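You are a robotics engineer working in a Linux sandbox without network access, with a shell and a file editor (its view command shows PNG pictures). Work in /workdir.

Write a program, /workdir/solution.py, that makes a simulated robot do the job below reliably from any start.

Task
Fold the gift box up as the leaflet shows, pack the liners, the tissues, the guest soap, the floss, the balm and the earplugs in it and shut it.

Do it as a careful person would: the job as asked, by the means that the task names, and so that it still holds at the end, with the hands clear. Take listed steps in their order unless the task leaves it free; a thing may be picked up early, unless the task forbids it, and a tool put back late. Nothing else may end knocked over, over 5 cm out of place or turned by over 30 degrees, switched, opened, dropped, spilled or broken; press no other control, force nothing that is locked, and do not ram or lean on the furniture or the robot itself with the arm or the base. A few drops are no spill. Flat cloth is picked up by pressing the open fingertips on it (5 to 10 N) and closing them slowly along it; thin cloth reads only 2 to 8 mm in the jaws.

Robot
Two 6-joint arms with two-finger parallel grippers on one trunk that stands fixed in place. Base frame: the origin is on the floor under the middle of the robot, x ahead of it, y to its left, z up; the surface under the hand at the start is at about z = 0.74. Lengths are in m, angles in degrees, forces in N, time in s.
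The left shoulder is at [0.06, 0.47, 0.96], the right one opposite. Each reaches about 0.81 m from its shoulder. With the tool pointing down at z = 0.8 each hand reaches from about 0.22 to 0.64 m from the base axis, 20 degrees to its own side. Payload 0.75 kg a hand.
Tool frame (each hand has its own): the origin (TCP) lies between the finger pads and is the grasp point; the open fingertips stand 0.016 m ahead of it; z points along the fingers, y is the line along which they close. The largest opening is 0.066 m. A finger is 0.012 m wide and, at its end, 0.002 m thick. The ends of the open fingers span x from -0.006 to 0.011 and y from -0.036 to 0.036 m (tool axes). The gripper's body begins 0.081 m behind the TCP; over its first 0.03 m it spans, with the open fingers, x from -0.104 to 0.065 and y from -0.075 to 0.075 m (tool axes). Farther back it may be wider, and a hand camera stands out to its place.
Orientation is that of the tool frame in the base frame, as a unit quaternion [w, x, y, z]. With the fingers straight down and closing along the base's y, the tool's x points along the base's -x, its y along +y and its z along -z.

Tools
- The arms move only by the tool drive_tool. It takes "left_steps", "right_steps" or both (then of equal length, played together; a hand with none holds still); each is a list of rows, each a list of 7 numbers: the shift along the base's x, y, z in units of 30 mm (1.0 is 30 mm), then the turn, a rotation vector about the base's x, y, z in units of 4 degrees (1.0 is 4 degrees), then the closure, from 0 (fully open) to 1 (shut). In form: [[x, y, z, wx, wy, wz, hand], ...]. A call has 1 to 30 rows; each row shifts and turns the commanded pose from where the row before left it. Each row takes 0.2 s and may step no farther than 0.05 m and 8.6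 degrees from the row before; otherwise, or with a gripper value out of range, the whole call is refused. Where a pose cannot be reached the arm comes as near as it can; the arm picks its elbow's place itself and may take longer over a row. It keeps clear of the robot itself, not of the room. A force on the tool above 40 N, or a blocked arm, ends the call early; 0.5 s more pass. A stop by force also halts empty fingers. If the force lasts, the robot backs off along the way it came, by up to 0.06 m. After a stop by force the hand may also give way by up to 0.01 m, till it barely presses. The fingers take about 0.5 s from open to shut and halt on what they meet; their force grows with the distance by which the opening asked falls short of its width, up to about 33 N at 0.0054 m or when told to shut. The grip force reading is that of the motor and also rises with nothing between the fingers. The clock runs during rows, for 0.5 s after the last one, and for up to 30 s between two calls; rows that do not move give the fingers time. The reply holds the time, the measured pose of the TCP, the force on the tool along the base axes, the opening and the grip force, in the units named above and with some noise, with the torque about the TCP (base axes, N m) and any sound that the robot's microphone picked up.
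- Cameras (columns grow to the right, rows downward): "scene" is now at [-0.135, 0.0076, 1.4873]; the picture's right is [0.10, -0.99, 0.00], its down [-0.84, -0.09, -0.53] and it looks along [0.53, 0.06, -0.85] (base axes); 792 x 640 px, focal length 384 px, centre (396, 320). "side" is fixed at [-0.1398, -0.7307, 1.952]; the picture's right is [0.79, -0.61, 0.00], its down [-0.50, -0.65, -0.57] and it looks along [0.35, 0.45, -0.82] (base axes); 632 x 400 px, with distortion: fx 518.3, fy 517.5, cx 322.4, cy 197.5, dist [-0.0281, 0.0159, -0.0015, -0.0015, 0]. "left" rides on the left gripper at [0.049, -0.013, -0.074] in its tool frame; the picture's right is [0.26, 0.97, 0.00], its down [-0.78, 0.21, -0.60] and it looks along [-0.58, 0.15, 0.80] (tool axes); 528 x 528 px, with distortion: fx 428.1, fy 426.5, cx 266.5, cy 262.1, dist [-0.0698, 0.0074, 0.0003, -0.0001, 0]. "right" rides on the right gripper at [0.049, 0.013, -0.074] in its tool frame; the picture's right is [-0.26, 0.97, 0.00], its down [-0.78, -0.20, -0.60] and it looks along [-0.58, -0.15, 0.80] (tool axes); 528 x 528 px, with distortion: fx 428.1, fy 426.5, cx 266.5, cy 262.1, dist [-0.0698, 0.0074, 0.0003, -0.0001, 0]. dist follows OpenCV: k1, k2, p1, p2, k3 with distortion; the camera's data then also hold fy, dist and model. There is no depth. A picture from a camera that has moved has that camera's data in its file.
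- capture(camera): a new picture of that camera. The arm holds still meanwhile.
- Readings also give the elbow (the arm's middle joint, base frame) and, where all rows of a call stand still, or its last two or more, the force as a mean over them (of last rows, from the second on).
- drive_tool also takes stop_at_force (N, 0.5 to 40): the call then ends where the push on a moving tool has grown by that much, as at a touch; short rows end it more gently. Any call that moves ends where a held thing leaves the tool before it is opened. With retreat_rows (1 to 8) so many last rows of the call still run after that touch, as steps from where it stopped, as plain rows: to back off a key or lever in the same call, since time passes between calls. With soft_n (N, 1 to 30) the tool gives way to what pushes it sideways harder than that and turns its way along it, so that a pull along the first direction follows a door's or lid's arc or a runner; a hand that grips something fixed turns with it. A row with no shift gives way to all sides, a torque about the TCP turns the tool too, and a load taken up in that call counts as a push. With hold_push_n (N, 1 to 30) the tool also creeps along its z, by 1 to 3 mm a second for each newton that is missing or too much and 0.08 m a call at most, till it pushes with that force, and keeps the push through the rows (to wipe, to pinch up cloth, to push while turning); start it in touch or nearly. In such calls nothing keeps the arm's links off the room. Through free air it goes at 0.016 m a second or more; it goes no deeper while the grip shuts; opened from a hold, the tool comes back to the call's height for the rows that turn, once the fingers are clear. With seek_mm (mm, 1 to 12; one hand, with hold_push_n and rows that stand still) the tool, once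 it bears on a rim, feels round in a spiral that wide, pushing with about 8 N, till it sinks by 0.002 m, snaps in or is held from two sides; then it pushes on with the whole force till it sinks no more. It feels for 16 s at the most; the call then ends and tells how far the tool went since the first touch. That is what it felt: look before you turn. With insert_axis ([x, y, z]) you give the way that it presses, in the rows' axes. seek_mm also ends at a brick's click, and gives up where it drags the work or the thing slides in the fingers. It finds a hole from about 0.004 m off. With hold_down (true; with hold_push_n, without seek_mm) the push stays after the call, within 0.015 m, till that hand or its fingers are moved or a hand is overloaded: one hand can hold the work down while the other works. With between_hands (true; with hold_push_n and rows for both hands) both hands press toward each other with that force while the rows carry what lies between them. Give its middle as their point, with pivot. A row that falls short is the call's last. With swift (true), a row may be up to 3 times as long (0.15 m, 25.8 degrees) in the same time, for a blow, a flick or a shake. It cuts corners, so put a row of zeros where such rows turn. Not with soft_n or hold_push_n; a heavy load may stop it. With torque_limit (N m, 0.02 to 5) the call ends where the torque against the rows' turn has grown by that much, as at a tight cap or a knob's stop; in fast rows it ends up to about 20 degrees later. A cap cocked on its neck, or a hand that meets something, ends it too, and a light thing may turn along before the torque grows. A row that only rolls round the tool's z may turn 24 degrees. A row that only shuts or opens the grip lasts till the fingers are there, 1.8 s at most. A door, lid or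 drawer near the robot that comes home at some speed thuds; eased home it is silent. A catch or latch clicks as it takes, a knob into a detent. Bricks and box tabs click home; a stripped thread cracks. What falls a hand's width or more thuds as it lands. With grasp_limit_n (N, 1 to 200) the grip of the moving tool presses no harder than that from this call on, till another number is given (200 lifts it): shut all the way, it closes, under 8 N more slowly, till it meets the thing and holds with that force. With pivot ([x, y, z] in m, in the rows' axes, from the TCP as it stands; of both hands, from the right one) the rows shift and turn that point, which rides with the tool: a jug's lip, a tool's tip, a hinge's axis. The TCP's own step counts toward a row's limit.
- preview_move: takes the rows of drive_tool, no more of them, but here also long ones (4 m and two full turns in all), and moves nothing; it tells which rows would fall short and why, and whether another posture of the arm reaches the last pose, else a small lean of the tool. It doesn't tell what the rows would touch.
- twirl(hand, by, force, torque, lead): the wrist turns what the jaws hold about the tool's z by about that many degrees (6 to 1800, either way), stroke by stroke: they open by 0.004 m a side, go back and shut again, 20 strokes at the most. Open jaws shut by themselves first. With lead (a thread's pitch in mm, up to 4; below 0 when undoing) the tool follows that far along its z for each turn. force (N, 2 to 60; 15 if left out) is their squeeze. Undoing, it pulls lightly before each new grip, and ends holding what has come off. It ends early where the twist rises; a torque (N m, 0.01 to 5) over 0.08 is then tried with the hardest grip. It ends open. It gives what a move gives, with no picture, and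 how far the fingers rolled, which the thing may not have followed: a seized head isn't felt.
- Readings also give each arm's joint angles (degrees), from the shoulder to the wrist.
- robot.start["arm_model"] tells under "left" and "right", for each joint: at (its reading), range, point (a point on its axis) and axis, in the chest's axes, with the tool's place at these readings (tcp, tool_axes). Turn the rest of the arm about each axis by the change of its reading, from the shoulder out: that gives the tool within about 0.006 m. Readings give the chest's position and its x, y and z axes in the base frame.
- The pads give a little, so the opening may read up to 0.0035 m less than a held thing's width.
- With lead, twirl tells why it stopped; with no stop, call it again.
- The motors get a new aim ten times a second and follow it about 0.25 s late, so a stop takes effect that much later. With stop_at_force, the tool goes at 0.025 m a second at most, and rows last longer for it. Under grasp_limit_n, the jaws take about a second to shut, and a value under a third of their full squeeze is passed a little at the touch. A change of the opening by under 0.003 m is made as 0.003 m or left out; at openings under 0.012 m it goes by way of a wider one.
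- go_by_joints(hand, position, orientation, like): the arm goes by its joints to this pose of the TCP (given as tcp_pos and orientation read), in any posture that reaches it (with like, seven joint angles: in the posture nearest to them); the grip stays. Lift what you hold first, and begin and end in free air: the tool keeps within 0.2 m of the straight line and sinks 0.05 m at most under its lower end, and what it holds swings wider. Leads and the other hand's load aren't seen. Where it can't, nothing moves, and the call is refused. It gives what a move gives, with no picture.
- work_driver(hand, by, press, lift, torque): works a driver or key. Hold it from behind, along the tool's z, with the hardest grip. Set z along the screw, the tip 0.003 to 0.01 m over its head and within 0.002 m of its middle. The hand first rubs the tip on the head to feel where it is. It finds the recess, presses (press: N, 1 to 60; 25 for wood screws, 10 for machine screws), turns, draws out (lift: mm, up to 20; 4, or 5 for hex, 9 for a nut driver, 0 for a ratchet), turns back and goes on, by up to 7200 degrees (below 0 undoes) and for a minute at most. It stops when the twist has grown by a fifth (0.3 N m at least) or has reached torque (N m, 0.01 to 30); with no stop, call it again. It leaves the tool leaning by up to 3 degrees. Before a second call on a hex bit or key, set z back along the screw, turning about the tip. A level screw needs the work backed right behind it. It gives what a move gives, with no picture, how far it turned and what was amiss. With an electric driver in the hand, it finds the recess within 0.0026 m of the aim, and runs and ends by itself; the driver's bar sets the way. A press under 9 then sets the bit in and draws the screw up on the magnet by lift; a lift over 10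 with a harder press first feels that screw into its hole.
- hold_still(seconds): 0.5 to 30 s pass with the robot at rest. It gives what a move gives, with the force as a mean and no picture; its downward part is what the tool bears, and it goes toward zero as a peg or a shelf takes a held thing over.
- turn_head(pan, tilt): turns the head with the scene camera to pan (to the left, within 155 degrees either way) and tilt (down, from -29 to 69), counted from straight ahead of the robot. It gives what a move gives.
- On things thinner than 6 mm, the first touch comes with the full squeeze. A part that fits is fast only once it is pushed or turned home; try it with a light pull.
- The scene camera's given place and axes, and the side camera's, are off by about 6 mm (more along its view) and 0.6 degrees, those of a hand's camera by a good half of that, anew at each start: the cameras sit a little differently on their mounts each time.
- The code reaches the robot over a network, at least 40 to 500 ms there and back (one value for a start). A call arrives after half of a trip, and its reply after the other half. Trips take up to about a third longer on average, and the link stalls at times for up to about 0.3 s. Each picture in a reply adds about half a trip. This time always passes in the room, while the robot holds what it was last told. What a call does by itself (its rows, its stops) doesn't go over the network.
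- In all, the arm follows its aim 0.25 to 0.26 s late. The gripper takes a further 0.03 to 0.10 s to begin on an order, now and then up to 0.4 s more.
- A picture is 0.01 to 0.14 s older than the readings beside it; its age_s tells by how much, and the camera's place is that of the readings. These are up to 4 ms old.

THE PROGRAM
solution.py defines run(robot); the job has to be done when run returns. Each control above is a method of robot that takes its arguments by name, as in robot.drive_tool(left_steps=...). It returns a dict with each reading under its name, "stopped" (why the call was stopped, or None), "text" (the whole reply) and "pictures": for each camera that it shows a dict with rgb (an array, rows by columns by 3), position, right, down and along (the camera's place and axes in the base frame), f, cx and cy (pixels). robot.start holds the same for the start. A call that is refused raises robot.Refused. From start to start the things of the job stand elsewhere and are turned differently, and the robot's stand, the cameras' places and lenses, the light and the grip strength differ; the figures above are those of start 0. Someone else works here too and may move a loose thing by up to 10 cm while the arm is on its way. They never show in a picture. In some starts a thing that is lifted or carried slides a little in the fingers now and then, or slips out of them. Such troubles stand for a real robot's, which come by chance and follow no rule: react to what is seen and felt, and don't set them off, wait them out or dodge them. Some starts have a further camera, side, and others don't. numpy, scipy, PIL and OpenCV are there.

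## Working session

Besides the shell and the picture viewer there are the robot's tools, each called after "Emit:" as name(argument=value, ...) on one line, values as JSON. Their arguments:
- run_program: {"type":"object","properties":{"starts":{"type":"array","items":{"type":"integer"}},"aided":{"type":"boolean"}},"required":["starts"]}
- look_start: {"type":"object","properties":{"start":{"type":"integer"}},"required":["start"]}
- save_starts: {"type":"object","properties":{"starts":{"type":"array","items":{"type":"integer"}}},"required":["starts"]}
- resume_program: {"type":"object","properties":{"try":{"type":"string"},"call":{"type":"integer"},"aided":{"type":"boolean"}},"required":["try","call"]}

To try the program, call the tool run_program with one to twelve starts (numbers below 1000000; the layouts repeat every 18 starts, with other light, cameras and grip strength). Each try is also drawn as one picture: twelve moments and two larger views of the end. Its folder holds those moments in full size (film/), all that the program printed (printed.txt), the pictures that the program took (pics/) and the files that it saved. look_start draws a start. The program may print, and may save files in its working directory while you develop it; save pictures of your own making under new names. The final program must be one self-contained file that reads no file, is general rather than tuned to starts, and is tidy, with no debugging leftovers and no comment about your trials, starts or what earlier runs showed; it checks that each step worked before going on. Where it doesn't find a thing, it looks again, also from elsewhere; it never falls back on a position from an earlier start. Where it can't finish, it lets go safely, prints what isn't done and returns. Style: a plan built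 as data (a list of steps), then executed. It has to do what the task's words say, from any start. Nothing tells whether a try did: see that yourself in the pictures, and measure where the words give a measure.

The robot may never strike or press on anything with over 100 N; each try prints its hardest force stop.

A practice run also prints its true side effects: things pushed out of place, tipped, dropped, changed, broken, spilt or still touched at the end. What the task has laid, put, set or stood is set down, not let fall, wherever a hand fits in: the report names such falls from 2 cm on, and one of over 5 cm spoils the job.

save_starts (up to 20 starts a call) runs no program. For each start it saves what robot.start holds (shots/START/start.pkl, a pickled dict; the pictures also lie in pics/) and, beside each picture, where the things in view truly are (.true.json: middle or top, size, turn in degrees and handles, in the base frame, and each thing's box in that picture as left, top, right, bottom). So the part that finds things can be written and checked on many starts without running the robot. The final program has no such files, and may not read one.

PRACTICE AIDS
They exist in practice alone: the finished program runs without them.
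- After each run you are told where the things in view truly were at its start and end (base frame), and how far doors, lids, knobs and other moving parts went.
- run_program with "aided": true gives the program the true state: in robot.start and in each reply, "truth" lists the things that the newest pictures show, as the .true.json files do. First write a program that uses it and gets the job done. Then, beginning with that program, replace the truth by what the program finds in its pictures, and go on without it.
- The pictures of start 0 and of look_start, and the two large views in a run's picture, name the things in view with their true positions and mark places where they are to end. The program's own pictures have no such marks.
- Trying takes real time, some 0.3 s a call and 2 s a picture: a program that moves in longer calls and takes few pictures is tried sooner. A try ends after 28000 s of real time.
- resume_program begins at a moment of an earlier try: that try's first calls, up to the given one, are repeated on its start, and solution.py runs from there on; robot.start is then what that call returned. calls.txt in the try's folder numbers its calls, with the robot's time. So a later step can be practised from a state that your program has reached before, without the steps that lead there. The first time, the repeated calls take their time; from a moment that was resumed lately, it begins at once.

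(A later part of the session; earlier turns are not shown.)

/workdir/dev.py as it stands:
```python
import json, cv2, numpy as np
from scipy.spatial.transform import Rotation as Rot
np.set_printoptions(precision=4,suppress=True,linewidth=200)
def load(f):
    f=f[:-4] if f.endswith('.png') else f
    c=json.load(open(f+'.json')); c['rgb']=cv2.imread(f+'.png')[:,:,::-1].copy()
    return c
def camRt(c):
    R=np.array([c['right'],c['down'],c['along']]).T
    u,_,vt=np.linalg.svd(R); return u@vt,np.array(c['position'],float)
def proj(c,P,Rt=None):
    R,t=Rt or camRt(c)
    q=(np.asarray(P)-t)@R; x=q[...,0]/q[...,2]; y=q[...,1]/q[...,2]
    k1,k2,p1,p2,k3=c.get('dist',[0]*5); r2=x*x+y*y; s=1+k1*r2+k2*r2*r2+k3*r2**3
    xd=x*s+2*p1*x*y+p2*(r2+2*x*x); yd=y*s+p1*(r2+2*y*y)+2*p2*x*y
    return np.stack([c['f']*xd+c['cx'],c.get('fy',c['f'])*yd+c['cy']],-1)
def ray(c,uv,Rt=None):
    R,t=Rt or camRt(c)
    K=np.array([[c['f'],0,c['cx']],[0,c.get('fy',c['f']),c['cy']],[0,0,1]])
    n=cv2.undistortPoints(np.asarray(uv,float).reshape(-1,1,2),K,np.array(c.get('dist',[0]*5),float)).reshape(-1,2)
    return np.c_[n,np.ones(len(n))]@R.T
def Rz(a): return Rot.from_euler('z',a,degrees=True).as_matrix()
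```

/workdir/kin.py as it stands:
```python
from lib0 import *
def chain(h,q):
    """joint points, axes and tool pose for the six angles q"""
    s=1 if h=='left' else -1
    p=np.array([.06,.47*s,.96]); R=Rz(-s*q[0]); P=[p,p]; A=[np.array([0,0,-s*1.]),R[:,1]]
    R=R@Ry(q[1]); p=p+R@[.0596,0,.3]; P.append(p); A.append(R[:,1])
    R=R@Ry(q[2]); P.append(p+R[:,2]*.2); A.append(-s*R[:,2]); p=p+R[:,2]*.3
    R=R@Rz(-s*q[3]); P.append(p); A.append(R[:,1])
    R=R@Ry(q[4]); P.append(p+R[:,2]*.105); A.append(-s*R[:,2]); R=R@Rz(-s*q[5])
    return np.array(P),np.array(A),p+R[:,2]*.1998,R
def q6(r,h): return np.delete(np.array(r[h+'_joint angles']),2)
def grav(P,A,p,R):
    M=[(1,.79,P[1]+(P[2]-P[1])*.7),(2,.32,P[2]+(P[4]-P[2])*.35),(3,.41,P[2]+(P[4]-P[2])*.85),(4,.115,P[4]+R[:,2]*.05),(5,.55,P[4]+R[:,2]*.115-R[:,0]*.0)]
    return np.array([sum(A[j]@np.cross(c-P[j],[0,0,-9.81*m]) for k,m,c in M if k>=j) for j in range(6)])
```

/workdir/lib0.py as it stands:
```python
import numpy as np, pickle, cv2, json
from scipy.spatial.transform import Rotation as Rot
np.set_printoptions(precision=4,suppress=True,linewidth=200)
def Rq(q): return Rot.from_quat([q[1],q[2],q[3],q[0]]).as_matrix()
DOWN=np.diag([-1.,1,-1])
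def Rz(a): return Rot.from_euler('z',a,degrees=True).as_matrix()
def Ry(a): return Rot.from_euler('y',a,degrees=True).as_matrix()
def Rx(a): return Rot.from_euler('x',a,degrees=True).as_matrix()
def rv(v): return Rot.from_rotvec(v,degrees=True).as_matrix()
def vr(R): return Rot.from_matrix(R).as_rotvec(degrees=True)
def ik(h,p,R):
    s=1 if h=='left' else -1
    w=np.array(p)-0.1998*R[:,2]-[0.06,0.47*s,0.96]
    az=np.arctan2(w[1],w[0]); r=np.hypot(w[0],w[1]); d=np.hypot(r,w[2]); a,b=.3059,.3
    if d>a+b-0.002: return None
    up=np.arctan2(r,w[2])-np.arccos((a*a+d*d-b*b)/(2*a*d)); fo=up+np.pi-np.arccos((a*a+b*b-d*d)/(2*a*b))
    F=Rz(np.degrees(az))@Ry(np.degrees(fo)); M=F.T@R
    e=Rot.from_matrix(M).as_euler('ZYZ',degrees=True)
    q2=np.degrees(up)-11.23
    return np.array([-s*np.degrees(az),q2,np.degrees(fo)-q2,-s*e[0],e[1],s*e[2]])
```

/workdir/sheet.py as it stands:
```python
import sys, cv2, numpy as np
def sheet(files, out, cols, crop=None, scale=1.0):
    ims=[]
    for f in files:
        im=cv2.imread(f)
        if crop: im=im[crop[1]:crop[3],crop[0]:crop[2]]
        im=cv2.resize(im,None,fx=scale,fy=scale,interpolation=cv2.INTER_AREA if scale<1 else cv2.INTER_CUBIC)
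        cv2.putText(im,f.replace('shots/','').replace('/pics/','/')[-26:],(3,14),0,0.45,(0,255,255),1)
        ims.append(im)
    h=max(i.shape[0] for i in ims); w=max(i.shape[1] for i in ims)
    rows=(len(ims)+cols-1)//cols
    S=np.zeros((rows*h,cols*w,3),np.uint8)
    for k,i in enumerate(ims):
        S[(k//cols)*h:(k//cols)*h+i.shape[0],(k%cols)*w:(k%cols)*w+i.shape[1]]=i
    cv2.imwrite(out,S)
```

```bash
cd /workdir; cat > exp.py <<'E'
def run(robot):
    h='right'; log=[]
    cmd=[np.array(robot.start[h+'_tcp_pos']),Rq(robot.start[h+'_orientation'])]
    def go(p,R,tag,g=1,n=None,**k):
        d=np.array(p)-cmd[0]; w=vr(R@cmd[1].T)
        n=n or int(max(1,np.ceil(np.linalg.norm(d)/0.03),np.ceil(np.linalg.norm(w)/7)))
        r=robot.drive_tool(**{h+'_steps':[[*map(float,d/n/0.03),*map(float,w/n/4),g]]*n},**k)
        cmd[:]=np.array(p),R
        r.pop('truth',0); log.append((tag,np.array(p),R,r)); return r
    p=np.array([0.42,-0.2,0.82]); go(p,DOWN,'init')
    for i in range(4): go(p,DOWN,'wait')
    for ax in (2,0,1):
        for s in [1]*10+[-1]*20+[1]*10:
            p=p+np.eye(3)[ax]*0.0025*s; go(p,DOWN,'xyz'[ax])
    for i in range(36):
        p=p-[0,0,0.003]; go(p,DOWN,'press')
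    for i in range(20):
        p=p+[0,0,0.003]; go(p,DOWN,'lift')
    r=go(p-[0,0,0.06],DOWN,'touch',n=12,stop_at_force=4); print(r['stopped'])
    cmd[:]=np.array(r[h+'_tcp_pos']),Rq(r[h+'_orientation'])
    for i in range(3): go(*cmd,'after')
    go([0.42,-0.2,0.82],DOWN,'back')
    pickle.dump(log,open('log.pkl','wb'))
E
cat lib0.py exp.py > solution.py
```

```text
(no output)
```

Emit:
run_program(starts=[16])

```text
start 16: the program ran to its end; ended at 157 s after 186 calls; force stops 1, the hardest at 40 N; side effects: none; picture: runs/004_start16/film.png
truly, at the start (base frame, m): gift box middle [0.339, -0.138, 0.741], turned -178.0 degrees; liners middle [0.446, 0.136, 0.757], turned -178.0 degrees; gift box inside top [0.339, -0.139, 0.743], turned -178.0 degrees; tissues middle [0.365, 0.212, 0.757], turned -174.0 degrees; guest soap middle [0.444, 0.214, 0.754], turned 178.0 degrees; floss middle [0.29, 0.132, 0.752], turned 87.0 degrees; balm middle [0.368, 0.134, 0.753], turned 102.0 degrees; earplugs middle [0.288, 0.21, 0.756], turned -176.0 degrees; gift box front wall middle [0.336, -0.036, 0.741], turned to -0.0 degrees (shut 90.0, open 0.0); gift box wall top middle [0.336, -0.008, 0.741], turned to -0.0 degrees (shut 90.0, open 0.0); gift box inner wall middle [0.335, 0.02, 0.741], turned to -0.0 degrees (shut 90.0, open 0.0); gift box left front ear middle [0.463, -0.032, 0.741], turned to -0.0 degrees (shut 90.0, open 0.0); goods tray middle [0.367, 0.173, 0.746], turned 92.0 degrees; gift box right front ear middle [0.21, -0.039, 0.741], turned to -0.0 degrees (shut 90.0, open 0.0); gift box left side middle [0.466, -0.134, 0.741], turned to 0.0 degrees (shut 90.0, open 0.0); gift box right side middle [0.213, -0.141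, 0.741], turned to 0.0 degrees (shut 90.0, open 0.0)
truly, at the end (base frame, m): gift box middle [0.345, -0.133, 0.741], turned -178.0 degrees; liners middle [0.446, 0.136, 0.757], turned -178.0 degrees; gift box inside top [0.345, -0.135, 0.743], turned -178.0 degrees; tissues middle [0.365, 0.212, 0.757], turned -174.0 degrees; guest soap middle [0.444, 0.214, 0.754], turned 178.0 degrees; floss middle [0.29, 0.132, 0.752], turned 87.0 degrees; balm middle [0.368, 0.134, 0.753], turned 102.0 degrees; earplugs middle [0.288, 0.21, 0.756], turned -176.0 degrees; gift box left back ear middle [0.474, -0.231, 0.742], turned to 0.7 degrees (shut 90.0, open 0.0); gift box back wall middle [0.348, -0.235, 0.742], turned to 0.0 degrees (shut 90.0, open 0.0); gift box left side middle [0.471, -0.129, 0.742], turned to 0.4 degrees (shut 90.0, open 0.0); gift box left lid wing middle [0.467, -0.331, 0.742], turned to 0.0 degrees (shut 90.0, open 0.0); gift box lid middle [0.351, -0.332, 0.742], turned to -0.0 degrees (shut 90.0, open 0.0); gift box left front ear middle [0.468, -0.027, 0.742], turned to -0.0 degrees (shut 90.0, open 0.0); gift box front wall middle [0.342, -0.032, 0.742], turned to 0.0 degrees (shut 90.0, open 0.0); gift box right back ear middle [0.221, -0.238, 0.742], turned to 0.1 degrees (shut 90.0, open 0.0)
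truly, parts that move: gift box front wall turns from 90 (shut) to 0 (open) degrees: -0 at the start, -0 to -0 on the way, 0 at the end; gift box wall top turns from 90 (shut) to 0 (open) degrees: -0 at the start, -0 to -0 on the way, -0 at the end; gift box inner wall turns from 90 (shut) to 0 (open) degrees: -0 at the start, -0 to -0 on the way, -0 at the end; gift box left front ear turns from 90 (shut) to 0 (open) degrees: -0 at the start, -0 to -0 on the way, -0 at the end; gift box right front ear turns from 90 (shut) to 0 (open) degrees: -0 at the start, -0 to -0 on the way, -0 at the end; gift box left side turns from 90 (shut) to 0 (open) degrees: 0 at the start, 0 to 0.4 on the way, 0.4 at the end; gift box right side turns from 90 (shut) to 0 (open) degrees: 0 at the start, 0 to 0 on the way, 0 at the end; gift box left back ear turns from 90 (shut) to 0 (open) degrees: 0 at the start, 0 to 0.7 on the way, 0.7 at the end
stopped in row 6 (right hand): the force on the tool changed by as much as was asked; the commanded pose now lies on the row's line, as far along as the tool got
```

```bash
cd /workdir; cat > t6.py <<'E'
from kin import *
L=pickle.load(open('runs/004_start16/log.pkl','rb')); h='right'
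for i,(tag,p,R,r) in enumerate(L):
    if tag in 'xyz' and i%3: continue
    if tag in('press','lift') and i%2 and not r['stopped']: continue
    pr=np.array(r[h+'_tcp_pos']); Rr=Rq(r[h+'_orientation']); q=ik(h,p,R); q[5]*=-1
    print(tag[:2],'%6.1f'%(p[dict(x=0,y=1).get(tag,2)]*1e3),' '.join('%5.1f'%v for v in (pr-p)*1e3),'|',' '.join('%4.1f'%v for v in q6(r,h)-q),'|',' '.join('%3.0f'%v for v in r[h+'_wrist_force']),(r['stopped'] or '')[:20])
print(L[-1][3][h+'_joint angles'])
E
python3 t6.py
```

```text
in  820.0  -1.7   0.8  13.2 |  0.0 -2.0  0.6  0.6  0.5 -0.4 |   2   2   3 
wa  820.0  -2.2   0.2  12.1 | -0.1 -2.0  0.8  0.6  0.3 -0.4 |   2   2   4 
wa  820.0  -2.4   0.0  11.8 | -0.1 -2.0  0.9  0.6  0.2 -0.4 |   1   2   4 
wa  820.0  -2.5  -0.1  11.6 | -0.1 -2.0  0.9  0.6  0.2 -0.4 |   1   1   3 
wa  820.0  -2.6  -0.3  11.5 | -0.1 -2.0  0.9  0.6  0.2 -0.4 |   1   0   4 
z  825.0  -3.0  -0.7   6.3 | -0.1 -1.4  1.1  0.6 -0.3 -0.4 |   0   0   0 
z  832.5  -6.1  -3.3  -1.0 | -0.1 -0.6  1.4  0.6 -0.2 -0.5 |  -4  -3  -3 
z  840.0  -7.2  -4.0  -7.0 | -0.1  0.0  1.5  0.6 -0.4 -0.5 |  -2   0  -5 
z  842.5  -7.6  -5.0  -7.2 | -0.2  0.2  1.3  0.6  0.1 -0.5 |  -2  -2  -4 
z  835.0  -4.3  -2.6   1.0 | -0.2 -0.6  0.8  0.6  0.3 -0.5 |   2   3  -1 
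z  827.5  -1.3  -0.5   7.8 | -0.2 -1.3  0.6  0.6  0.1 -0.5 |   3   3   3 
z  820.0  -0.8  -0.3  10.5 | -0.2 -1.7  0.7  0.6  0.2 -0.6 |   1   1   3 
z  812.5  -0.4  -0.3  10.7 | -0.2 -1.7  0.6  0.6  0.1 -0.6 |   2   1   4 
z  805.0  -1.4  -1.3  11.1 | -0.3 -2.0  1.0  0.6  0.1 -0.6 |  -0   1   4 
z  797.5  -1.0  -0.9  11.9 | -0.3 -2.0  1.0  0.6  0.1 -0.6 |   2   1   4 
z  800.0  -1.9  -1.5   4.9 | -0.3 -1.2  1.1  0.7 -0.5 -0.6 |   2   2   1 
z  807.5  -5.1  -3.7  -2.4 | -0.2 -0.4  1.3  0.7 -0.4 -0.6 |   1   0  -4 
z  815.0  -7.7  -5.2  -9.1 | -0.2  0.3  1.5  0.7 -0.4 -0.6 |  -0  -0  -6 
x  422.5  -8.1  -4.8  -8.3 | -0.1  0.2  1.7  0.7 -0.5 -0.5 |  -2  -1  -5 
x  430.0  -6.4  -3.2  -0.3 | -0.1 -0.9  1.6  0.7 -0.3 -0.4 |  -6  -4  -2 
x  437.5  -4.4  -1.3   6.6 | -0.1 -1.6  1.5  0.7 -0.3 -0.5 | -10  -7   1 
x  445.0  -4.8  -1.6   6.7 | -0.0 -1.7  1.7  0.7 -0.4 -0.4 | -12  -8   1 
x  437.5  -1.7  -2.5   2.8 | -0.4 -0.7  0.7  0.7  0.1 -0.8 |   7   4   1 
x  430.0  -3.6  -4.1  -4.8 | -0.4  0.2  0.7  0.7  0.1 -0.8 |  11   7  -3 
x  422.5  -4.4  -4.7  -7.0 | -0.4  0.5  0.7  0.7  0.1 -0.8 |  11   8  -4 
x  415.0  -3.5  -4.8  -6.0 | -0.5  0.4  0.6  0.7  0.2 -0.9 |  10   7  -5 
x  407.5  -3.4  -4.0  -5.5 | -0.3  0.5  0.4  0.7  0.2 -0.7 |  11   8  -4 
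x  400.0  -3.7  -3.9  -4.9 | -0.4  0.4  0.5  0.7  0.4 -0.7 |  10   8  -4 
x  397.5  -6.2  -5.0  -4.9 | -0.3  0.0  1.2  0.7 -0.0 -0.7 |   2   3  -5 
x  405.0  -6.5  -3.6   0.5 | -0.1 -0.9  1.6  0.7 -0.2 -0.4 |  -6  -4  -2 
x  412.5  -4.2  -1.8   7.2 | -0.1 -1.8  1.4  0.7 -0.2 -0.5 | -11  -6   2 
x  420.0  -5.8  -2.0   6.8 |  0.0 -1.9  1.9  0.7 -0.5 -0.4 | -10  -6   1 
y -192.5  -3.6  -3.5   6.4 | -0.3 -1.7  1.7  0.7 -0.4 -0.7 |  -9  -8   1 
y -185.0  -3.3  -4.4   6.8 | -0.4 -1.9  1.7  0.7 -0.4 -0.8 |  -9  -9   2 
y -177.5  -3.1  -4.2   7.4 | -0.4 -1.9  1.8  0.7 -0.4 -0.7 |  -9  -8  -0 
y -180.0  -2.4   0.3   6.2 | -0.1 -1.2  0.8  0.7  0.0 -0.4 |   4   4   3 
y -187.5  -4.2  -1.4  -0.2 | -0.0 -0.4  0.9  0.7 -0.1 -0.3 |   7   6  -0 
y -195.0  -4.1  -1.4  -3.9 | -0.1  0.2  0.5  0.7  0.1 -0.5 |  10   8  -3 
y -202.5  -5.8  -2.5  -6.7 | -0.1  0.5  0.7  0.7  0.1 -0.4 |  10   9  -4 
y -210.0  -5.7  -1.9  -6.1 |  0.1  0.4  0.6  0.7  0.2 -0.4 |  10   8  -3 
y -217.5  -5.0  -2.1  -6.4 | -0.1  0.6  0.4  0.7  0.2 -0.5 |  11   8  -4 
y -225.0  -5.9  -1.7  -5.8 | -0.0  0.5  0.6  0.7  0.2 -0.4 |  11   9  -3 
y -217.5  -7.1  -6.7  -5.6 | -0.4 -0.2  1.7  0.7 -0.3 -0.8 |  -3  -2  -6 
y -210.0  -4.5  -5.0   0.5 | -0.4 -0.9  1.5  0.7 -0.4 -0.8 |  -6  -5  -2 
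y -202.5  -4.2  -4.8   4.9 | -0.4 -1.6  1.8  0.7 -0.3 -0.8 |  -8  -7   0 
pr  814.0  -2.9  -3.4   8.9 | -0.4 -1.9  1.3  0.7  0.1 -0.7 |  -4  -4   2 
pr  808.0  -1.4  -2.2   9.6 | -0.4 -1.8  1.1  0.7  0.0 -0.7 |  -1  -1   4 
pr  802.0  -1.2  -1.9   9.1 | -0.4 -1.7  1.0  0.7  0.1 -0.7 |  -2  -2   4 
pr  796.0  -0.3  -1.2  11.0 | -0.4 -1.9  0.9  0.7  0.1 -0.7 |   2   1   4 
pr  790.0  -0.4  -1.1  11.2 | -0.4 -1.9  1.0  0.7 -0.1 -0.7 |   3   1   4 
pr  784.0  -0.6  -1.3  10.5 | -0.4 -1.8  1.0  0.7  0.0 -0.7 |   0   1   4 
pr  778.0  -0.4  -1.2  10.2 | -0.4 -1.8  1.1  0.7 -0.2 -0.7 |   3   2   4 
pr  772.0  -0.3  -1.2  10.3 | -0.4 -2.0  1.1  0.7 -0.2 -0.7 |   2   2   4 
pr  766.0  -1.0  -1.9  10.2 | -0.4 -1.9  1.3  0.7 -0.2 -0.7 |   1   2   4 
pr  760.0  -1.5  -2.0  10.2 | -0.3 -2.0  1.4  0.7 -0.2 -0.7 |   0   0   4 
pr  754.0  -1.8  -2.0  10.1 | -0.3 -2.0  1.5  0.7 -0.3 -0.7 |   1  -0   4 
pr  748.0  -1.4  -1.9  11.7 | -0.3 -2.2  1.5  0.7 -0.1 -0.7 |  -2  -1   8 
pr  742.0  -0.8  -1.3  17.4 | -0.3 -3.0  1.6  0.7  0.3 -0.8 |  -6  -4  18 
pr  736.0   0.4  -0.7  23.4 | -0.3 -3.8  1.7  0.7  0.6 -0.8 |  -9  -9  25 
pr  730.0   2.0   0.7  29.3 | -0.3 -4.6  1.8  0.7  0.7 -0.8 | -12  -8  33 
pr  724.0   3.9   2.7  36.2 | -0.3 -5.4  1.8  0.8  0.8 -0.9 |   1   2   0 stopped in row 1 (ri
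pr  718.0   4.3   3.1  41.9 | -0.3 -6.3  1.9  0.8  1.3 -0.9 |  -3  -2   8 
pr  712.0   5.8   4.1  48.0 | -0.3 -7.1  2.1  0.7  1.5 -0.9 |  -3  -2  15 
li  718.0   5.9   4.1  42.2 | -0.3 -6.3  1.9  0.8  0.8 -0.9 |  -3  -1   7 
li  724.0   4.8   3.3  36.3 | -0.3 -5.4  1.8  0.8  0.6 -0.9 |   0   2   0 
li  730.0   2.1   1.4  30.1 | -0.3 -4.6  1.7  0.8  0.9 -0.9 |   1   2  -3 
li  736.0   0.3   0.0  24.4 | -0.3 -3.8  1.6  0.8  0.9 -0.9 |   6   4  -6 
li  742.0  -0.3  -0.4  23.8 | -0.3 -3.8  1.5  0.8  1.1 -0.9 |   4   3  -7 
li  748.0  -0.5  -0.9  23.4 | -0.3 -3.7  1.4  0.7  1.1 -0.9 |   3   4  -6 
li  754.0  -1.2  -1.1  21.9 | -0.3 -3.5  1.3  0.7  1.2 -0.9 |  -0   0  -6 
li  760.0  -1.6  -1.2  21.9 | -0.3 -3.5  1.3  0.7  1.4 -0.9 |   0   0  -6 
li  766.0  -1.5  -1.7  22.0 | -0.3 -3.4  1.2  0.7  1.4 -0.9 |   0  -0  -7 
li  772.0  -1.8  -1.3  21.7 | -0.3 -3.4  1.1  0.7  1.4 -0.9 |   0  -0  -8 
to  712.0   2.0   1.0  77.8 | -0.3 -10.8  1.8  0.7  7.1 -0.8 |  -5  -4  -2 stopped in row 6 (ri
af  789.8   0.1   0.0   0.2 |  0.0 -0.0 -0.0 -0.0  0.1 -0.0 |  -3  -3  -3 
af  789.8   0.2   0.2   0.4 |  0.0 -0.0 -0.0 -0.0  0.1 -0.0 |  -3  -3  -2 
af  789.8   0.4   0.3   0.5 |  0.0 -0.0 -0.0 -0.0  0.1 -0.0 |  -2  -2  -2 
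ba  820.0  -2.2  -3.4  -8.0 | -0.2  0.8  0.5  0.2 -0.4 -0.3 |  -1  -2  -7 
[36.7, 31.0, 0.0, 94.7, 0.2, 55.2, 36.6]
```

```bash
cd /workdir; cat > exp.py <<'E'
def quat(R):
    x,y,z,w=Rot.from_matrix(R).as_quat(); return [float(v) for v in (w,x,y,z)]
def run(robot):
    import os; print(os.getcwd(), os.path.exists('/workdir/kin.py'))
    log=[]; cmd={}
    for h,s in(('left',1),('right',-1)):
        cmd[h]=(np.array([0.38,0.3*s,1.0]),DOWN)
        r=robot.go_by_joints(hand=h,position=cmd[h][0].tolist(),orientation=quat(DOWN))
    def go(T,tag,g=0):
        a={}; n=1
        for h,(p,R) in T.items(): n=max(n,np.ceil(np.linalg.norm(p-cmd[h][0])/0.03),np.ceil(np.linalg.norm(vr(R@cmd[h][1].T))/7))
        n=int(max(n,4))
        for h,(p,R) in T.items():
            d=p-cmd[h][0]; w=vr(R@cmd[h][1].T); a[h+'_steps']=[[*map(float,d/n/0.03),*map(float,w/n/4),g]]*n; cmd[h]=(p,R)
        r=robot.drive_tool(**a); r.pop('truth',0); log.append((tag,dict(cmd),r)); return r
    for q in ([25,10,100,0,70,30],[30,30,85,20,65,0],[35,45,55,-20,75,60],[20,55,35,30,60,-40],[30,35,75,50,90,-60],[30,25,90,-40,45,90]):
        q=np.array(q,float)
        go({h:chain(h,q)[2:] for h in cmd},'to')
        for sg in([1,1,1,1,1,1],[1,-1,1,-1,1,-1]):
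            sg=np.array(sg)
            for k in(1,-1):
                go({h:chain(h,q-4*k*sg)[2:] for h in cmd},'pre'); go({h:chain(h,q)[2:] for h in cmd},('m',k*sg,q))
    pickle.dump(log,open('log.pkl','wb'))
    go({'left':(np.array([0.36,0.14,0.97]),Rz(-90)@Ry(-45)@DOWN),'right':(np.array([0.38,-0.05,0.93]),Rz(90)@DOWN)},'x'); robot.capture(camera='left')
    go({'left':cmd['left'],'right':(np.array([0.38,-0.05,0.93]),DOWN)},'x'); robot.capture(camera='left'); robot.capture(camera='right')
    go({'left':cmd['left'],'right':(np.array([0.38,-0.05,0.93]),Rz(90)@DOWN)},'x',1); robot.capture(camera='left'); robot.capture(camera='right')
E
(cat lib0.py; tail -n +2 kin.py; cat exp.py) > solution.py
```

```text
(no output)
```

Emit:
run_program(starts=[16,17,8], aided=true)

```text
start 16: the program ran to its end; ended at 101 s after 64 calls; force stops 0; side effects: none; picture: runs/005_start16/film.png
truly, at the start (base frame, m): gift box middle [0.339, -0.138, 0.741], turned -178.0 degrees; liners middle [0.446, 0.136, 0.757], turned -178.0 degrees; gift box inside top [0.339, -0.139, 0.743], turned -178.0 degrees; tissues middle [0.365, 0.212, 0.757], turned -174.0 degrees; guest soap middle [0.444, 0.214, 0.754], turned 178.0 degrees; floss middle [0.29, 0.132, 0.752], turned 87.0 degrees; balm middle [0.368, 0.134, 0.753], turned 102.0 degrees; earplugs middle [0.288, 0.21, 0.756], turned -176.0 degrees; gift box front wall middle [0.336, -0.036, 0.741], turned to -0.0 degrees (shut 90.0, open 0.0); gift box wall top middle [0.336, -0.008, 0.741], turned to -0.0 degrees (shut 90.0, open 0.0); gift box inner wall middle [0.335, 0.02, 0.741], turned to -0.0 degrees (shut 90.0, open 0.0); gift box left front ear middle [0.463, -0.032, 0.741],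 turned to -0.0 degrees (shut 90.0, open 0.0); goods tray middle [0.367, 0.173, 0.746], turned 92.0 degrees; gift box right front ear middle [0.21, -0.039, 0.741], turned to -0.0 degrees (shut 90.0, open 0.0); gift box left side middle [0.466, -0.134, 0.741], turned to 0.0 degrees (shut 90.0, open 0.0); gift box right side middle [0.213, -0.141, 0.741], turned to 0.0 degrees (shut 90.0, open 0.0)
truly, at the end (base frame, m): gift box middle [0.339, -0.138, 0.741], turned -178.0 degrees; liners middle [0.446, 0.136, 0.757], turned -178.0 degrees; gift box inside top [0.339, -0.139, 0.743], turned -178.0 degrees; tissues middle [0.365, 0.212, 0.757], turned -174.0 degrees; guest soap middle [0.444, 0.214, 0.754], turned 178.0 degrees; floss middle [0.29, 0.132, 0.752], turned 87.0 degrees; balm middle [0.368, 0.134, 0.753], turned 102.0 degrees; earplugs middle [0.288, 0.21, 0.756], turned -176.0 degrees; gift box front wall middle [0.336, -0.036, 0.741], turned to -0.0 degrees (shut 90.0, open 0.0); gift box wall top middle [0.336, -0.008, 0.741], turned to -0.0 degrees (shut 90.0, open 0.0); gift box left front ear middle [0.463, -0.032, 0.741], turned to -0.0 degrees (shut 90.0, open 0.0); gift box inner wall middle [0.335, 0.02, 0.741], turned to -0.0 degrees (shut 90.0, open 0.0); goods tray middle [0.367, 0.173, 0.746], turned 92.0 degrees; gift box left side middle [0.466, -0.134, 0.741], turned to 0.0 degrees (shut 90.0, open 0.0); gift box right front ear middle [0.21, -0.039, 0.741], turned to -0.0 degrees (shut 90.0, open 0.0); gift box back wall middle [0.342, -0.24, 0.741], turned to -0.0 degrees (shut 90.0, open 0.0)
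truly, parts that move: gift box front wall turns from 90 (shut) to 0 (open) degrees: -0 at the start, -0 to -0 on the way, -0 at the end; gift box wall top turns from 90 (shut) to 0 (open) degrees: -0 at the start, -0 to -0 on the way, -0 at the end; gift box inner wall turns from 90 (shut) to 0 (open) degrees: -0 at the start, -0 to -0 on the way, -0 at the end; gift box left front ear turns from 90 (shut) to 0 (open) degrees: -0 at the start, -0 to -0 on the way, -0 at the end; gift box right front ear turns from 90 (shut) to 0 (open) degrees: -0 at the start, -0 to -0 on the way, -0 at the end; gift box left side turns from 90 (shut) to 0 (open) degrees: 0 at the start, 0 to 0 on the way, 0 at the end; gift box right side turns from 90 (shut) to 0 (open) degrees: 0 at the start, 0 to 0 on the way, 0 at the end; gift box lid turns from 90 (shut) to 0 (open) degrees: 0 at the start, 0 to 0 on the way, 0 at the end
/workdir/runs/005_start16 True

start 17: the program ran to its end; ended at 109 s after 64 calls; force stops 0; side effects: none; picture: runs/005_start17/film.png
truly, at the start (base frame, m): gift box middle [0.446, -0.28, 0.741], turned 175.0 degrees; liners middle [0.338, 0.1, 0.757], turned 21.0 degrees; gift box inside top [0.446, -0.281, 0.743], turned 175.0 degrees; tissues middle [0.439, 0.056, 0.757], turned 25.0 degrees; guest soap middle [0.366, 0.028, 0.754], turned 17.0 degrees; floss middle [0.484, 0.156, 0.752], turned -74.0 degrees; balm middle [0.411, 0.128, 0.753], turned -59.0 degrees; earplugs middle [0.512, 0.084, 0.756], turned 23.0 degrees; gift box right front ear middle [0.328, -0.167, 0.741], turned to -0.0 degrees (shut 90.0, open 0.0); goods tray middle [0.425, 0.092, 0.746], turned -69.0 degrees; gift box wall top middle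 [0.457, -0.15, 0.741], turned to -0.0 degrees (shut 90.0, open 0.0); gift box right side middle [0.32, -0.269, 0.741], turned to 0.0 degrees (shut 90.0, open 0.0); gift box inner wall middle [0.459, -0.122, 0.741], turned to -0.0 degrees (shut 90.0, open 0.0); gift box front wall middle [0.454, -0.178, 0.741], turned to -0.0 degrees (shut 90.0, open 0.0); gift box right back ear middle [0.311, -0.37, 0.741], turned to 0.0 degrees (shut 90.0, open 0.0); gift box left front ear middle [0.58, -0.188, 0.741], turned to -0.0 degrees (shut 90.0, open 0.0)
truly, at the end (base frame, m): gift box middle [0.446, -0.28, 0.741], turned 175.0 degrees; liners middle [0.338, 0.1, 0.757], turned 21.0 degrees; gift box inside top [0.446, -0.281, 0.743], turned 175.0 degrees; tissues middle [0.439, 0.056, 0.757], turned 25.0 degrees; guest soap middle [0.366, 0.028, 0.754], turned 17.0 degrees; floss middle [0.484, 0.156, 0.752], turned -74.0 degrees; balm middle [0.408, 0.098, 0.753], turned -61.0 degrees; earplugs middle [0.512, 0.084, 0.756], turned 23.0 degrees; gift box inner wall middle [0.459, -0.122, 0.741], turned to -0.0 degrees (shut 90.0, open 0.0); gift box wall top middle [0.457, -0.15, 0.741], turned to -0.0 degrees (shut 90.0, open 0.0); gift box right front ear middle [0.328, -0.167, 0.741], turned to -0.0 degrees (shut 90.0, open 0.0); goods tray middle [0.425, 0.092, 0.746], turned -69.0 degrees; gift box front wall middle [0.454, -0.178, 0.741], turned to -0.0 degrees (shut 90.0, open 0.0); gift box right side middle [0.32, -0.269, 0.741], turned to 0.0 degrees (shut 90.0, open 0.0); gift box left front ear middle [0.58, -0.188, 0.741], turned to -0.0 degrees (shut 90.0, open 0.0); gift box left side middle [0.572, -0.29, 0.741], turned to 0.0 degrees (shut 90.0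, open 0.0)
truly, parts that move: gift box right front ear turns from 90 (shut) to 0 (open) degrees: -0 at the start, -0 to -0 on the way, -0 at the end; gift box wall top turns from 90 (shut) to 0 (open) degrees: -0 at the start, -0 to -0 on the way, -0 at the end; gift box right side turns from 90 (shut) to 0 (open) degrees: 0 at the start, 0 to 0 on the way, 0 at the end; gift box inner wall turns from 90 (shut) to 0 (open) degrees: -0 at the start, -0 to -0 on the way, -0 at the end; gift box front wall turns from 90 (shut) to 0 (open) degrees: -0 at the start, -0 to -0 on the way, -0 at the end; gift box right back ear turns from 90 (shut) to 0 (open) degrees: 0 at the start, 0 to 0 on the way, 0 at the end; gift box left front ear turns from 90 (shut) to 0 (open) degrees: -0 at the start, -0 to -0 on the way, -0 at the end; gift box back wall turns from 90 (shut) to 0 (open) degrees: -0 at the start, -0 to -0 on the way, -0 at the end
/workdir/runs/005_start17 True

start 8: the program ran to its end; ended at 102 s after 64 calls; force stops 0; side effects: none; picture: runs/005_start8/film.png
truly, at the start (base frame, m): gift box middle [0.451, -0.179, 0.741], turned 150.0 degrees; liners middle [0.371, 0.245, 0.757], turned 3.0 degrees; gift box inside top [0.45, -0.18, 0.743], turned 150.0 degrees; tissues middle [0.453, 0.171, 0.757], turned 7.0 degrees; guest soap middle [0.374, 0.167, 0.754], turned -1.0 degrees; floss middle [0.526, 0.252, 0.752], turned -92.0 degrees; balm middle [0.449, 0.249, 0.753], turned -77.0 degrees; earplugs middle [0.53, 0.174, 0.756], turned 5.0 degrees; gift box right side middle [0.341, -0.115, 0.741], turned to 0.0 degrees (shut 90.0, open 0.0); gift box right front ear middle [0.393, -0.026, 0.741], turned to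 -0.0 degrees (shut 90.0, open 0.0); goods tray middle [0.45, 0.21, 0.746], turned -87.0 degrees; gift box right back ear middle [0.29, -0.202, 0.741], turned to 0.0 degrees (shut 90.0, open 0.0); gift box front wall middle [0.502, -0.091, 0.741], turned to -0.0 degrees (shut 90.0, open 0.0); gift box wall top middle [0.516, -0.066, 0.741], turned to -0.0 degrees (shut 90.0, open 0.0); gift box back wall middle [0.399, -0.266, 0.741], turned to -0.0 degrees (shut 90.0, open 0.0); gift box inner wall middle [0.531, -0.042, 0.741], turned to -0.0 degrees (shut 90.0, open 0.0)
truly, at the end (base frame, m): gift box middle [0.451, -0.179, 0.741], turned 150.0 degrees; liners middle [0.371, 0.245, 0.757], turned 3.0 degrees; gift box inside top [0.45, -0.18, 0.743], turned 150.0 degrees; tissues middle [0.453, 0.171, 0.757], turned 7.0 degrees; guest soap middle [0.374, 0.167, 0.754], turned -1.0 degrees; floss middle [0.526, 0.252, 0.752], turned -92.0 degrees; balm middle [0.449, 0.249, 0.753], turned -77.0 degrees; earplugs middle [0.53, 0.174, 0.756], turned 5.0 degrees; gift box right front ear middle [0.393, -0.026, 0.741], turned to -0.0 degrees (shut 90.0, open 0.0); gift box right side middle [0.341, -0.115, 0.741], turned to 0.0 degrees (shut 90.0, open 0.0); gift box front wall middle [0.502, -0.091, 0.741], turned to -0.0 degrees (shut 90.0, open 0.0); gift box wall top middle [0.516, -0.066, 0.741], turned to -0.0 degrees (shut 90.0, open 0.0); gift box inner wall middle [0.531, -0.042, 0.741], turned to -0.0 degrees (shut 90.0, open 0.0); goods tray middle [0.45, 0.21, 0.746], turned -87.0 degrees; gift box right back ear middle [0.29, -0.202, 0.741], turned to 0.0 degrees (shut 90.0, open 0.0); gift box back wall middle [0.399, -0.266, 0.741], turned to -0.0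 degrees (shut 90.0, open 0.0)
truly, parts that move: gift box right side turns from 90 (shut) to 0 (open) degrees: 0 at the start, 0 to 0 on the way, 0 at the end; gift box right front ear turns from 90 (shut) to 0 (open) degrees: -0 at the start, -0 to -0 on the way, -0 at the end; gift box right back ear turns from 90 (shut) to 0 (open) degrees: 0 at the start, 0 to 0 on the way, 0 at the end; gift box front wall turns from 90 (shut) to 0 (open) degrees: -0 at the start, -0 to -0 on the way, -0 at the end; gift box wall top turns from 90 (shut) to 0 (open) degrees: -0 at the start, -0 to -0 on the way, -0 at the end; gift box back wall turns from 90 (shut) to 0 (open) degrees: -0 at the start, -0 to -0 on the way, -0 at the end; gift box inner wall turns from 90 (shut) to 0 (open) degrees: -0 at the start, -0 to -0 on the way, -0 at the end; gift box lid turns from 90 (shut) to 0 (open) degrees: -0 at the start, -0 to -0 on the way, -0 at the end
/workdir/runs/005_start8 True
```

```bash
cd /workdir; cat > t7.py <<'E'
from kin import *
import glob
for f in sorted(glob.glob('runs/005*/log.pkl')):
  L=pickle.load(open(f,'rb'))
  for h in('left','right'):
    M=[(t[1],t[2],q6(r,h)-t[2]) for t,c,r in L if t[0]=='m']; print(f,h)
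    for i in range(0,len(M),4):
        S=np.array([m[0] for m in M[i:i+4]]); E=np.array([m[2] for m in M[i:i+4]]); fr=-(S*E).mean(0); b=E.mean(0)
        if '16' in f or i in(4,12): print('  f',fr.round(2),'b',b.round(2),'res',np.abs(E-b+S*fr).max(0).round(2)[1:3],'g',grav(*chain(h,M[i][1])).round(1)[1:5])
E
python3 t7.py; python3 -c "
from sheet import *
import glob
f=sorted(glob.glob('runs/005_start16/pics/*left.png'))[1:]
cv2.imwrite('v/a.png',np.hstack([cv2.rotate(cv2.imread(x),cv2.ROTATE_180) for x in f]))
"
```

```text
runs/005_start16/log.pkl left
  f [0.2  1.12 0.32 0.25 0.4  0.35] b [0.   1.12 0.38 0.   0.1  0.1 ] res [0.2  0.15] g [5.2 3.1 0.  0. ]
  f [0.23 1.08 0.47 0.25 0.28 0.25] b [-0.02  1.42  0.32 -0.15 -0.03 -0.  ] res [0.05 0.15] g [ 6.9  3.  -0.2 -0. ]
  f [0.15 1.32 0.12 0.25 0.4  0.05] b [ 0.    1.73  0.38  0.2  -0.1  -0.05] res [0.3  0.35] g [8.2 3.3 0.2 0. ]
  f [ 0.1   1.62  0.3  -0.    0.17  0.43] b [ 0.05  1.88  0.   -0.3   0.33  0.22] res [0.15 0.8 ] g [ 9.   3.7 -0.3  0.3]
  f [0.13 1.18 0.43 0.28 0.32 0.15] b [-0.02  1.62  0.07 -0.38  0.12  0.2 ] res [0.15 0.3 ] g [ 7.2  3.  -0.5 -0.2]
  f [0.28 1.28 0.38 0.3  0.43 0.1 ] b [0.03 1.47 0.22 0.25 0.07 0.  ] res [0.05 0.3 ] g [6.7 3.3 0.3 0.1]
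runs/005_start16/log.pkl right
  f [0.22 1.   0.47 0.15 0.25 0.22] b [ 0.03  1.15  0.22 -0.05  0.2  -0.03] res [0.05 0.1 ] g [5.2 3.1 0.  0. ]
  f [0.17 1.15 0.38 0.2  0.28 0.12] b [-0.08  1.45  0.43 -0.1  -0.07 -0.08] res [0.1 0.1] g [ 6.9  3.  -0.2 -0. ]
  f [0.15 1.38 0.5  0.28 0.25 0.18] b [0.05 1.72 0.3  0.07 0.05 0.07] res [0.1 0.2] g [8.2 3.3 0.2 0. ]
  f [ 0.12  1.53 -0.22  0.15  0.3   0.27] b [ 0.12  1.97 -0.13 -0.5   0.45  0.43] res [0.3  1.25] g [ 9.   3.7 -0.3  0.3]
  f [0.25 1.28 0.35 0.2  0.2  0.17] b [ 0.    1.72 -0.1  -0.5   0.15  0.33] res [0.2  0.15] g [ 7.2  3.  -0.5 -0.2]
  f [0.15 1.08 0.6  0.2  0.08 0.23] b [-0.05  1.48  0.2   0.5  -0.03 -0.18] res [0.2 0.2] g [6.7 3.3 0.3 0.1]
runs/005_start17/log.pkl left
  f [0.17 1.23 0.4  0.17 0.3  0.25] b [-0.08  1.48  0.2  -0.12  0.25 -0.05] res [0.05 0.3 ] g [ 6.9  3.  -0.2 -0. ]
  f [0.1  1.7  0.33 0.1  0.15 0.4 ] b [ 0.1   2.15 -0.12 -0.35  0.4   0.25] res [0.45 1.5 ] g [ 9.   3.7 -0.3  0.3]
runs/005_start17/log.pkl right
  f [0.3  1.05 0.52 0.28 0.13 0.22] b [ 0.05  1.3   0.57 -0.18 -0.07 -0.02] res [0.15 0.5 ] g [ 6.9  3.  -0.2 -0. ]
  f [ 0.08  1.43 -0.62  0.17  0.68  0.23] b [ 0.08  2.02 -0.07 -0.33  0.38  0.27] res [0.7  0.55] g [ 9.   3.7 -0.3  0.3]
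runs/005_start8/log.pkl left
  f [0.2  1.3  0.4  0.18 0.32 0.32] b [-0.05  1.4   0.35 -0.07  0.13  0.03] res [0.   0.05] g [ 6.9  3.  -0.2 -0. ]
  f [0.2  1.35 0.82 0.3  0.08 0.2 ] b [ 0.05  2.2  -0.43 -0.4   0.53  0.35] res [0.25 0.25] g [ 9.   3.7 -0.3  0.3]
runs/005_start8/log.pkl right
  f [0.23 1.3  0.4  0.1  0.3  0.3 ] b [-0.08  1.4   0.5  -0.05 -0.05 -0.15] res [0.1 0.3] g [ 6.9  3.  -0.2 -0. ]
  f [0.13 1.38 0.28 0.28 0.23 0.12] b [ 0.02  2.12 -0.08 -0.38  0.52  0.42] res [0.2  0.35] g [ 9.   3.7 -0.3  0.3]
```

View /workdir/v/a.png

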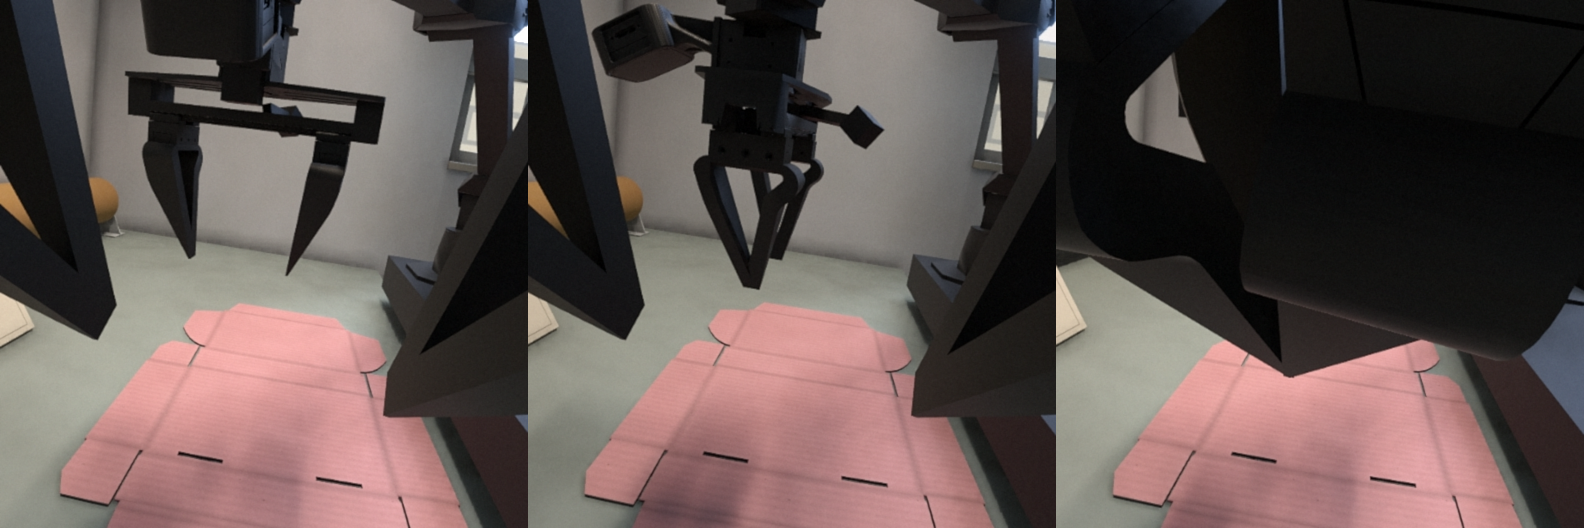

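```bash
cd /workdir; cat > t8.py <<'E'
from dev import *
import glob
from scipy.ndimage import map_coordinates, gaussian_filter
from scipy.optimize import least_squares
import pickle
ims=[]
for st in('16','6','13'):
  for h in('right','left'):
    F=sorted(glob.glob(f'runs/003_start{st}/pics/*_{h}.png'))[1:9]
    m=np.max([cv2.imread(f).max(2) for f in F],0)
    ims.append(m)
    mask=(m<90).astype(np.uint8); cs=cv2.findContours(mask,cv2.RETR_EXTERNAL,cv2.CHAIN_APPROX_NONE)[0]
    print(st,h,[cv2.approxPolyDP(c,2.5,True)[:,0].tolist() for c in cs if len(c)>300])
cv2.imwrite('v/a.png',np.hstack(ims[:2]))
E
python3 t8.py
```

```text
16 right [[[118, 199], [0, 260], [0, 365], [57, 312], [0, 416], [0, 527], [78, 527], [136, 235]], [[420, 124], [421, 168], [527, 360], [527, 129]]]
16 left [[[430, 189], [412, 225], [476, 527], [527, 527], [527, 363], [485, 288], [489, 288], [527, 322], [527, 236]], [[142, 112], [0, 114], [0, 423], [139, 155]]]
6 right [[[119, 223], [0, 293], [0, 402], [55, 341], [59, 341], [0, 453], [0, 527], [86, 525], [137, 255]], [[401, 156], [404, 197], [527, 450], [527, 174]]]
6 left [[[409, 206], [391, 242], [445, 526], [527, 527], [527, 430], [469, 322], [471, 320], [527, 379], [527, 271]], [[120, 136], [113, 134], [0, 146], [0, 406], [118, 177]]]
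13 right [[[124, 194], [0, 257], [0, 359], [66, 294], [69, 295], [0, 422], [0, 527], [82, 526], [140, 226]], [[403, 123], [406, 164], [527, 394], [527, 128]]]
13 left [[[416, 212], [400, 247], [454, 527], [527, 527], [527, 422], [472, 319], [474, 316], [527, 371], [527, 276], [522, 276], [527, 273]], [[141, 142], [0, 157], [0, 467], [139, 182]]]
```

View /workdir/v/a.png

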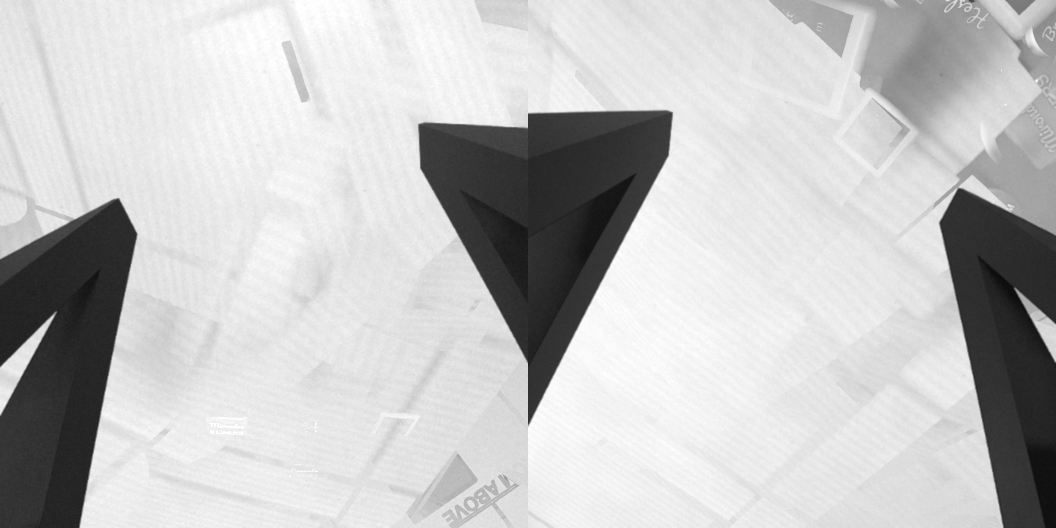

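```bash
cd /workdir; cat > t9.py <<'E'
from dev import *
from lib0 import Rq,rv,vr
import glob,pickle
from scipy.ndimage import map_coordinates, gaussian_filter
from scipy.optimize import least_squares
# nominal mount
M={}
for h in('right','left'):
    a=[];b=[]
    for st in('16','6','13'):
        for e in pickle.load(open(f'cal_003_start{st}.pkl','rb'))['log']:
            if e['h']!=h or e['r']['stopped']: continue
            R=Rq(e['r'][h+'_orientation']); Rc,tc=camRt(e['pic']); a.append(R.T@Rc); b.append(R.T@(tc-e['r'][h+'_tcp_pos']))
    M[h]=(Rot.from_matrix(a).mean().as_matrix(),np.median(b,0)); print(h,vr(M[h][0]),M[h][1]*1e3, M[h][0].T.round(4).tolist())
prior={('16','right'):([-.1,.2,.2],[-5.7,-2,5.7]),('16','left'):([.1,-.16,.1],[-7.1,-2.2,-.7]),('6','right'):([0,.15,-.17],[1.5,1.5,2.3]),('6','left'):([-.26,-.3,.12],[-.9,1.5,2.6]),('13','right'):([.03,.09,0],[-3.4,-.2,-.7]),('13','left'):([.28,.17,.05],[.3,-2.4,-1])}
I={}
for (st,h) in prior:
    F=sorted(glob.glob(f'runs/003_start{st}/pics/*_{h}.png'))[1:9]
    I[st,h]=(load(F[0]),gaussian_filter(np.max([cv2.imread(f).max(2) for f in F],0).astype(float),.6))
# finger (mm): inner far corner, inner near corner, outer near corner; slopes per mm back
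g0=np.array([-3.,33,16, 9,33,16, 35, -.35,.05, .4,.3])
def pts(g):
    P=[];T=[]
    for s in(1,-1):
        a=np.array([g[0],s*g[1],g[2]]); b=np.array([g[3],s*g[4],g[5]]); c=np.array([g[3],s*g[6],g[5]])
        for t in np.linspace(3,30,10): d=np.array([g[7],s*g[8],-1]); P.append(a+d*t); T.append(d*s)
        for t in np.linspace(.15,.85,8): P.append(a+(b-a)*t); T.append((a-b)*s)
        for t in np.linspace(3,14,8): d=np.array([g[9],s*g[10],-1]); P.append(c+d*t); T.append(-d*s)
    return np.array(P)/1e3,np.array(T)/1e3
X={k:np.array(v[1],float) for k,v in prior.items()}; g=g0.copy()
def Rt(k,x): return rv(prior[k][0])@M[k[1]][0],M[k[1]][1]+x/1e3
for rad in(25,15,8,4,3):
    P,T=pts(g); O={}
    for k,(c,m) in I.items():
        u=proj(c,P,Rt(k,X[k])); t=proj(c,P+T*.01,Rt(k,X[k]))-u; t/=np.linalg.norm(t,axis=1)[:,None]; nn=np.c_[-t[:,1],t[:,0]]
        s=np.arange(-rad-1,rad+1.01,.25); q=u[:,None]+nn[:,None]*s[None,:,None]
        val=map_coordinates(m,[q[...,1],q[...,0]],order=1,mode='nearest'); gr=np.abs(val[:,4:]-val[:,:-4]); kk=gr.argmax(1)
        w=np.clip(gr-gr.max(1)[:,None]*.5,0,None)*(np.abs(np.arange(gr.shape[1])[None]-kk[:,None])<8); off=(w*s[2:-2]).sum(1)/(w.sum(1)+1e-9)
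        O[k]=((gr.max(1)>30)&(u>3).all(1)&(u<524).all(1),u+nn*off[:,None],nn)
    def f(x):
        P,_=pts(x[:11]); r=[]
        for i,k in enumerate(I):
            ok,o,nn=O[k]; xx=x[11+3*i:14+3*i]; r+=[((proj(I[k][0],P,Rt(k,xx))-o)*nn).sum(1)[ok],(xx-prior[k][1])*[1,1,.4]]
        return np.concatenate(r+[(x[:11]-g0)*.05])
    r=least_squares(f,np.r_[g,np.concatenate([X[k] for k in I])],loss='soft_l1',f_scale=1); g=r.x[:11]; X={k:r.x[11+3*i:14+3*i] for i,k in enumerate(I)}
    print(np.median(np.abs(r.fun)),g.round(3))
for k in I: print(k,X[k].round(1),prior[k][1])
E
python3 t9.py
```

```text
right [-25.7074 -33.3728 100.7652] [ 48.3372  12.901  -73.9295] [[-0.2555, 0.9668, -0.0001], [-0.7756, -0.205, -0.597], [-0.5772, -0.1524, 0.8023]]
left [-31.1667 -23.9926  72.4272] [ 48.5003 -12.8638 -74.2453] [[0.2561, 0.9667, 0.0001], [-0.7755, 0.2055, -0.5969], [-0.577, 0.1528, 0.8023]]
0.2544607347496478 [-2.5   33.441 17.362  7.514 33.408 17.234 34.78  -0.374  0.105  0.219  0.488]
0.17170765946473054 [-2.144 33.129 16.567  7.354 33.097 16.374 37.423 -0.371  0.105  0.201  0.422]
0.17428925677274248 [-2.155 33.137 16.591  7.378 33.102 16.392 36.89  -0.37   0.105  0.198  0.444]
0.17260808887567902 [-2.157 33.138 16.595  7.363 33.104 16.397 36.956 -0.371  0.105  0.2    0.434]
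0.1726889634013519 [-2.157 33.138 16.594  7.361 33.104 16.397 36.962 -0.371  0.105  0.201  0.433]
('16', 'right') [-5.4 -2.   4.9] [-5.7, -2, 5.7]
('16', 'left') [-6.9 -2.1  0.7] [-7.1, -2.2, -0.7]
('6', 'right') [2.  1.5 2.7] [1.5, 1.5, 2.3]
('6', 'left') [-1.5  1.   3.2] [-0.9, 1.5, 2.6]
('13', 'right') [-3.6 -0.5 -2. ] [-3.4, -0.2, -0.7]
('13', 'left') [ 0.1 -2.4 -1.2] [0.3, -2.4, -1]
```

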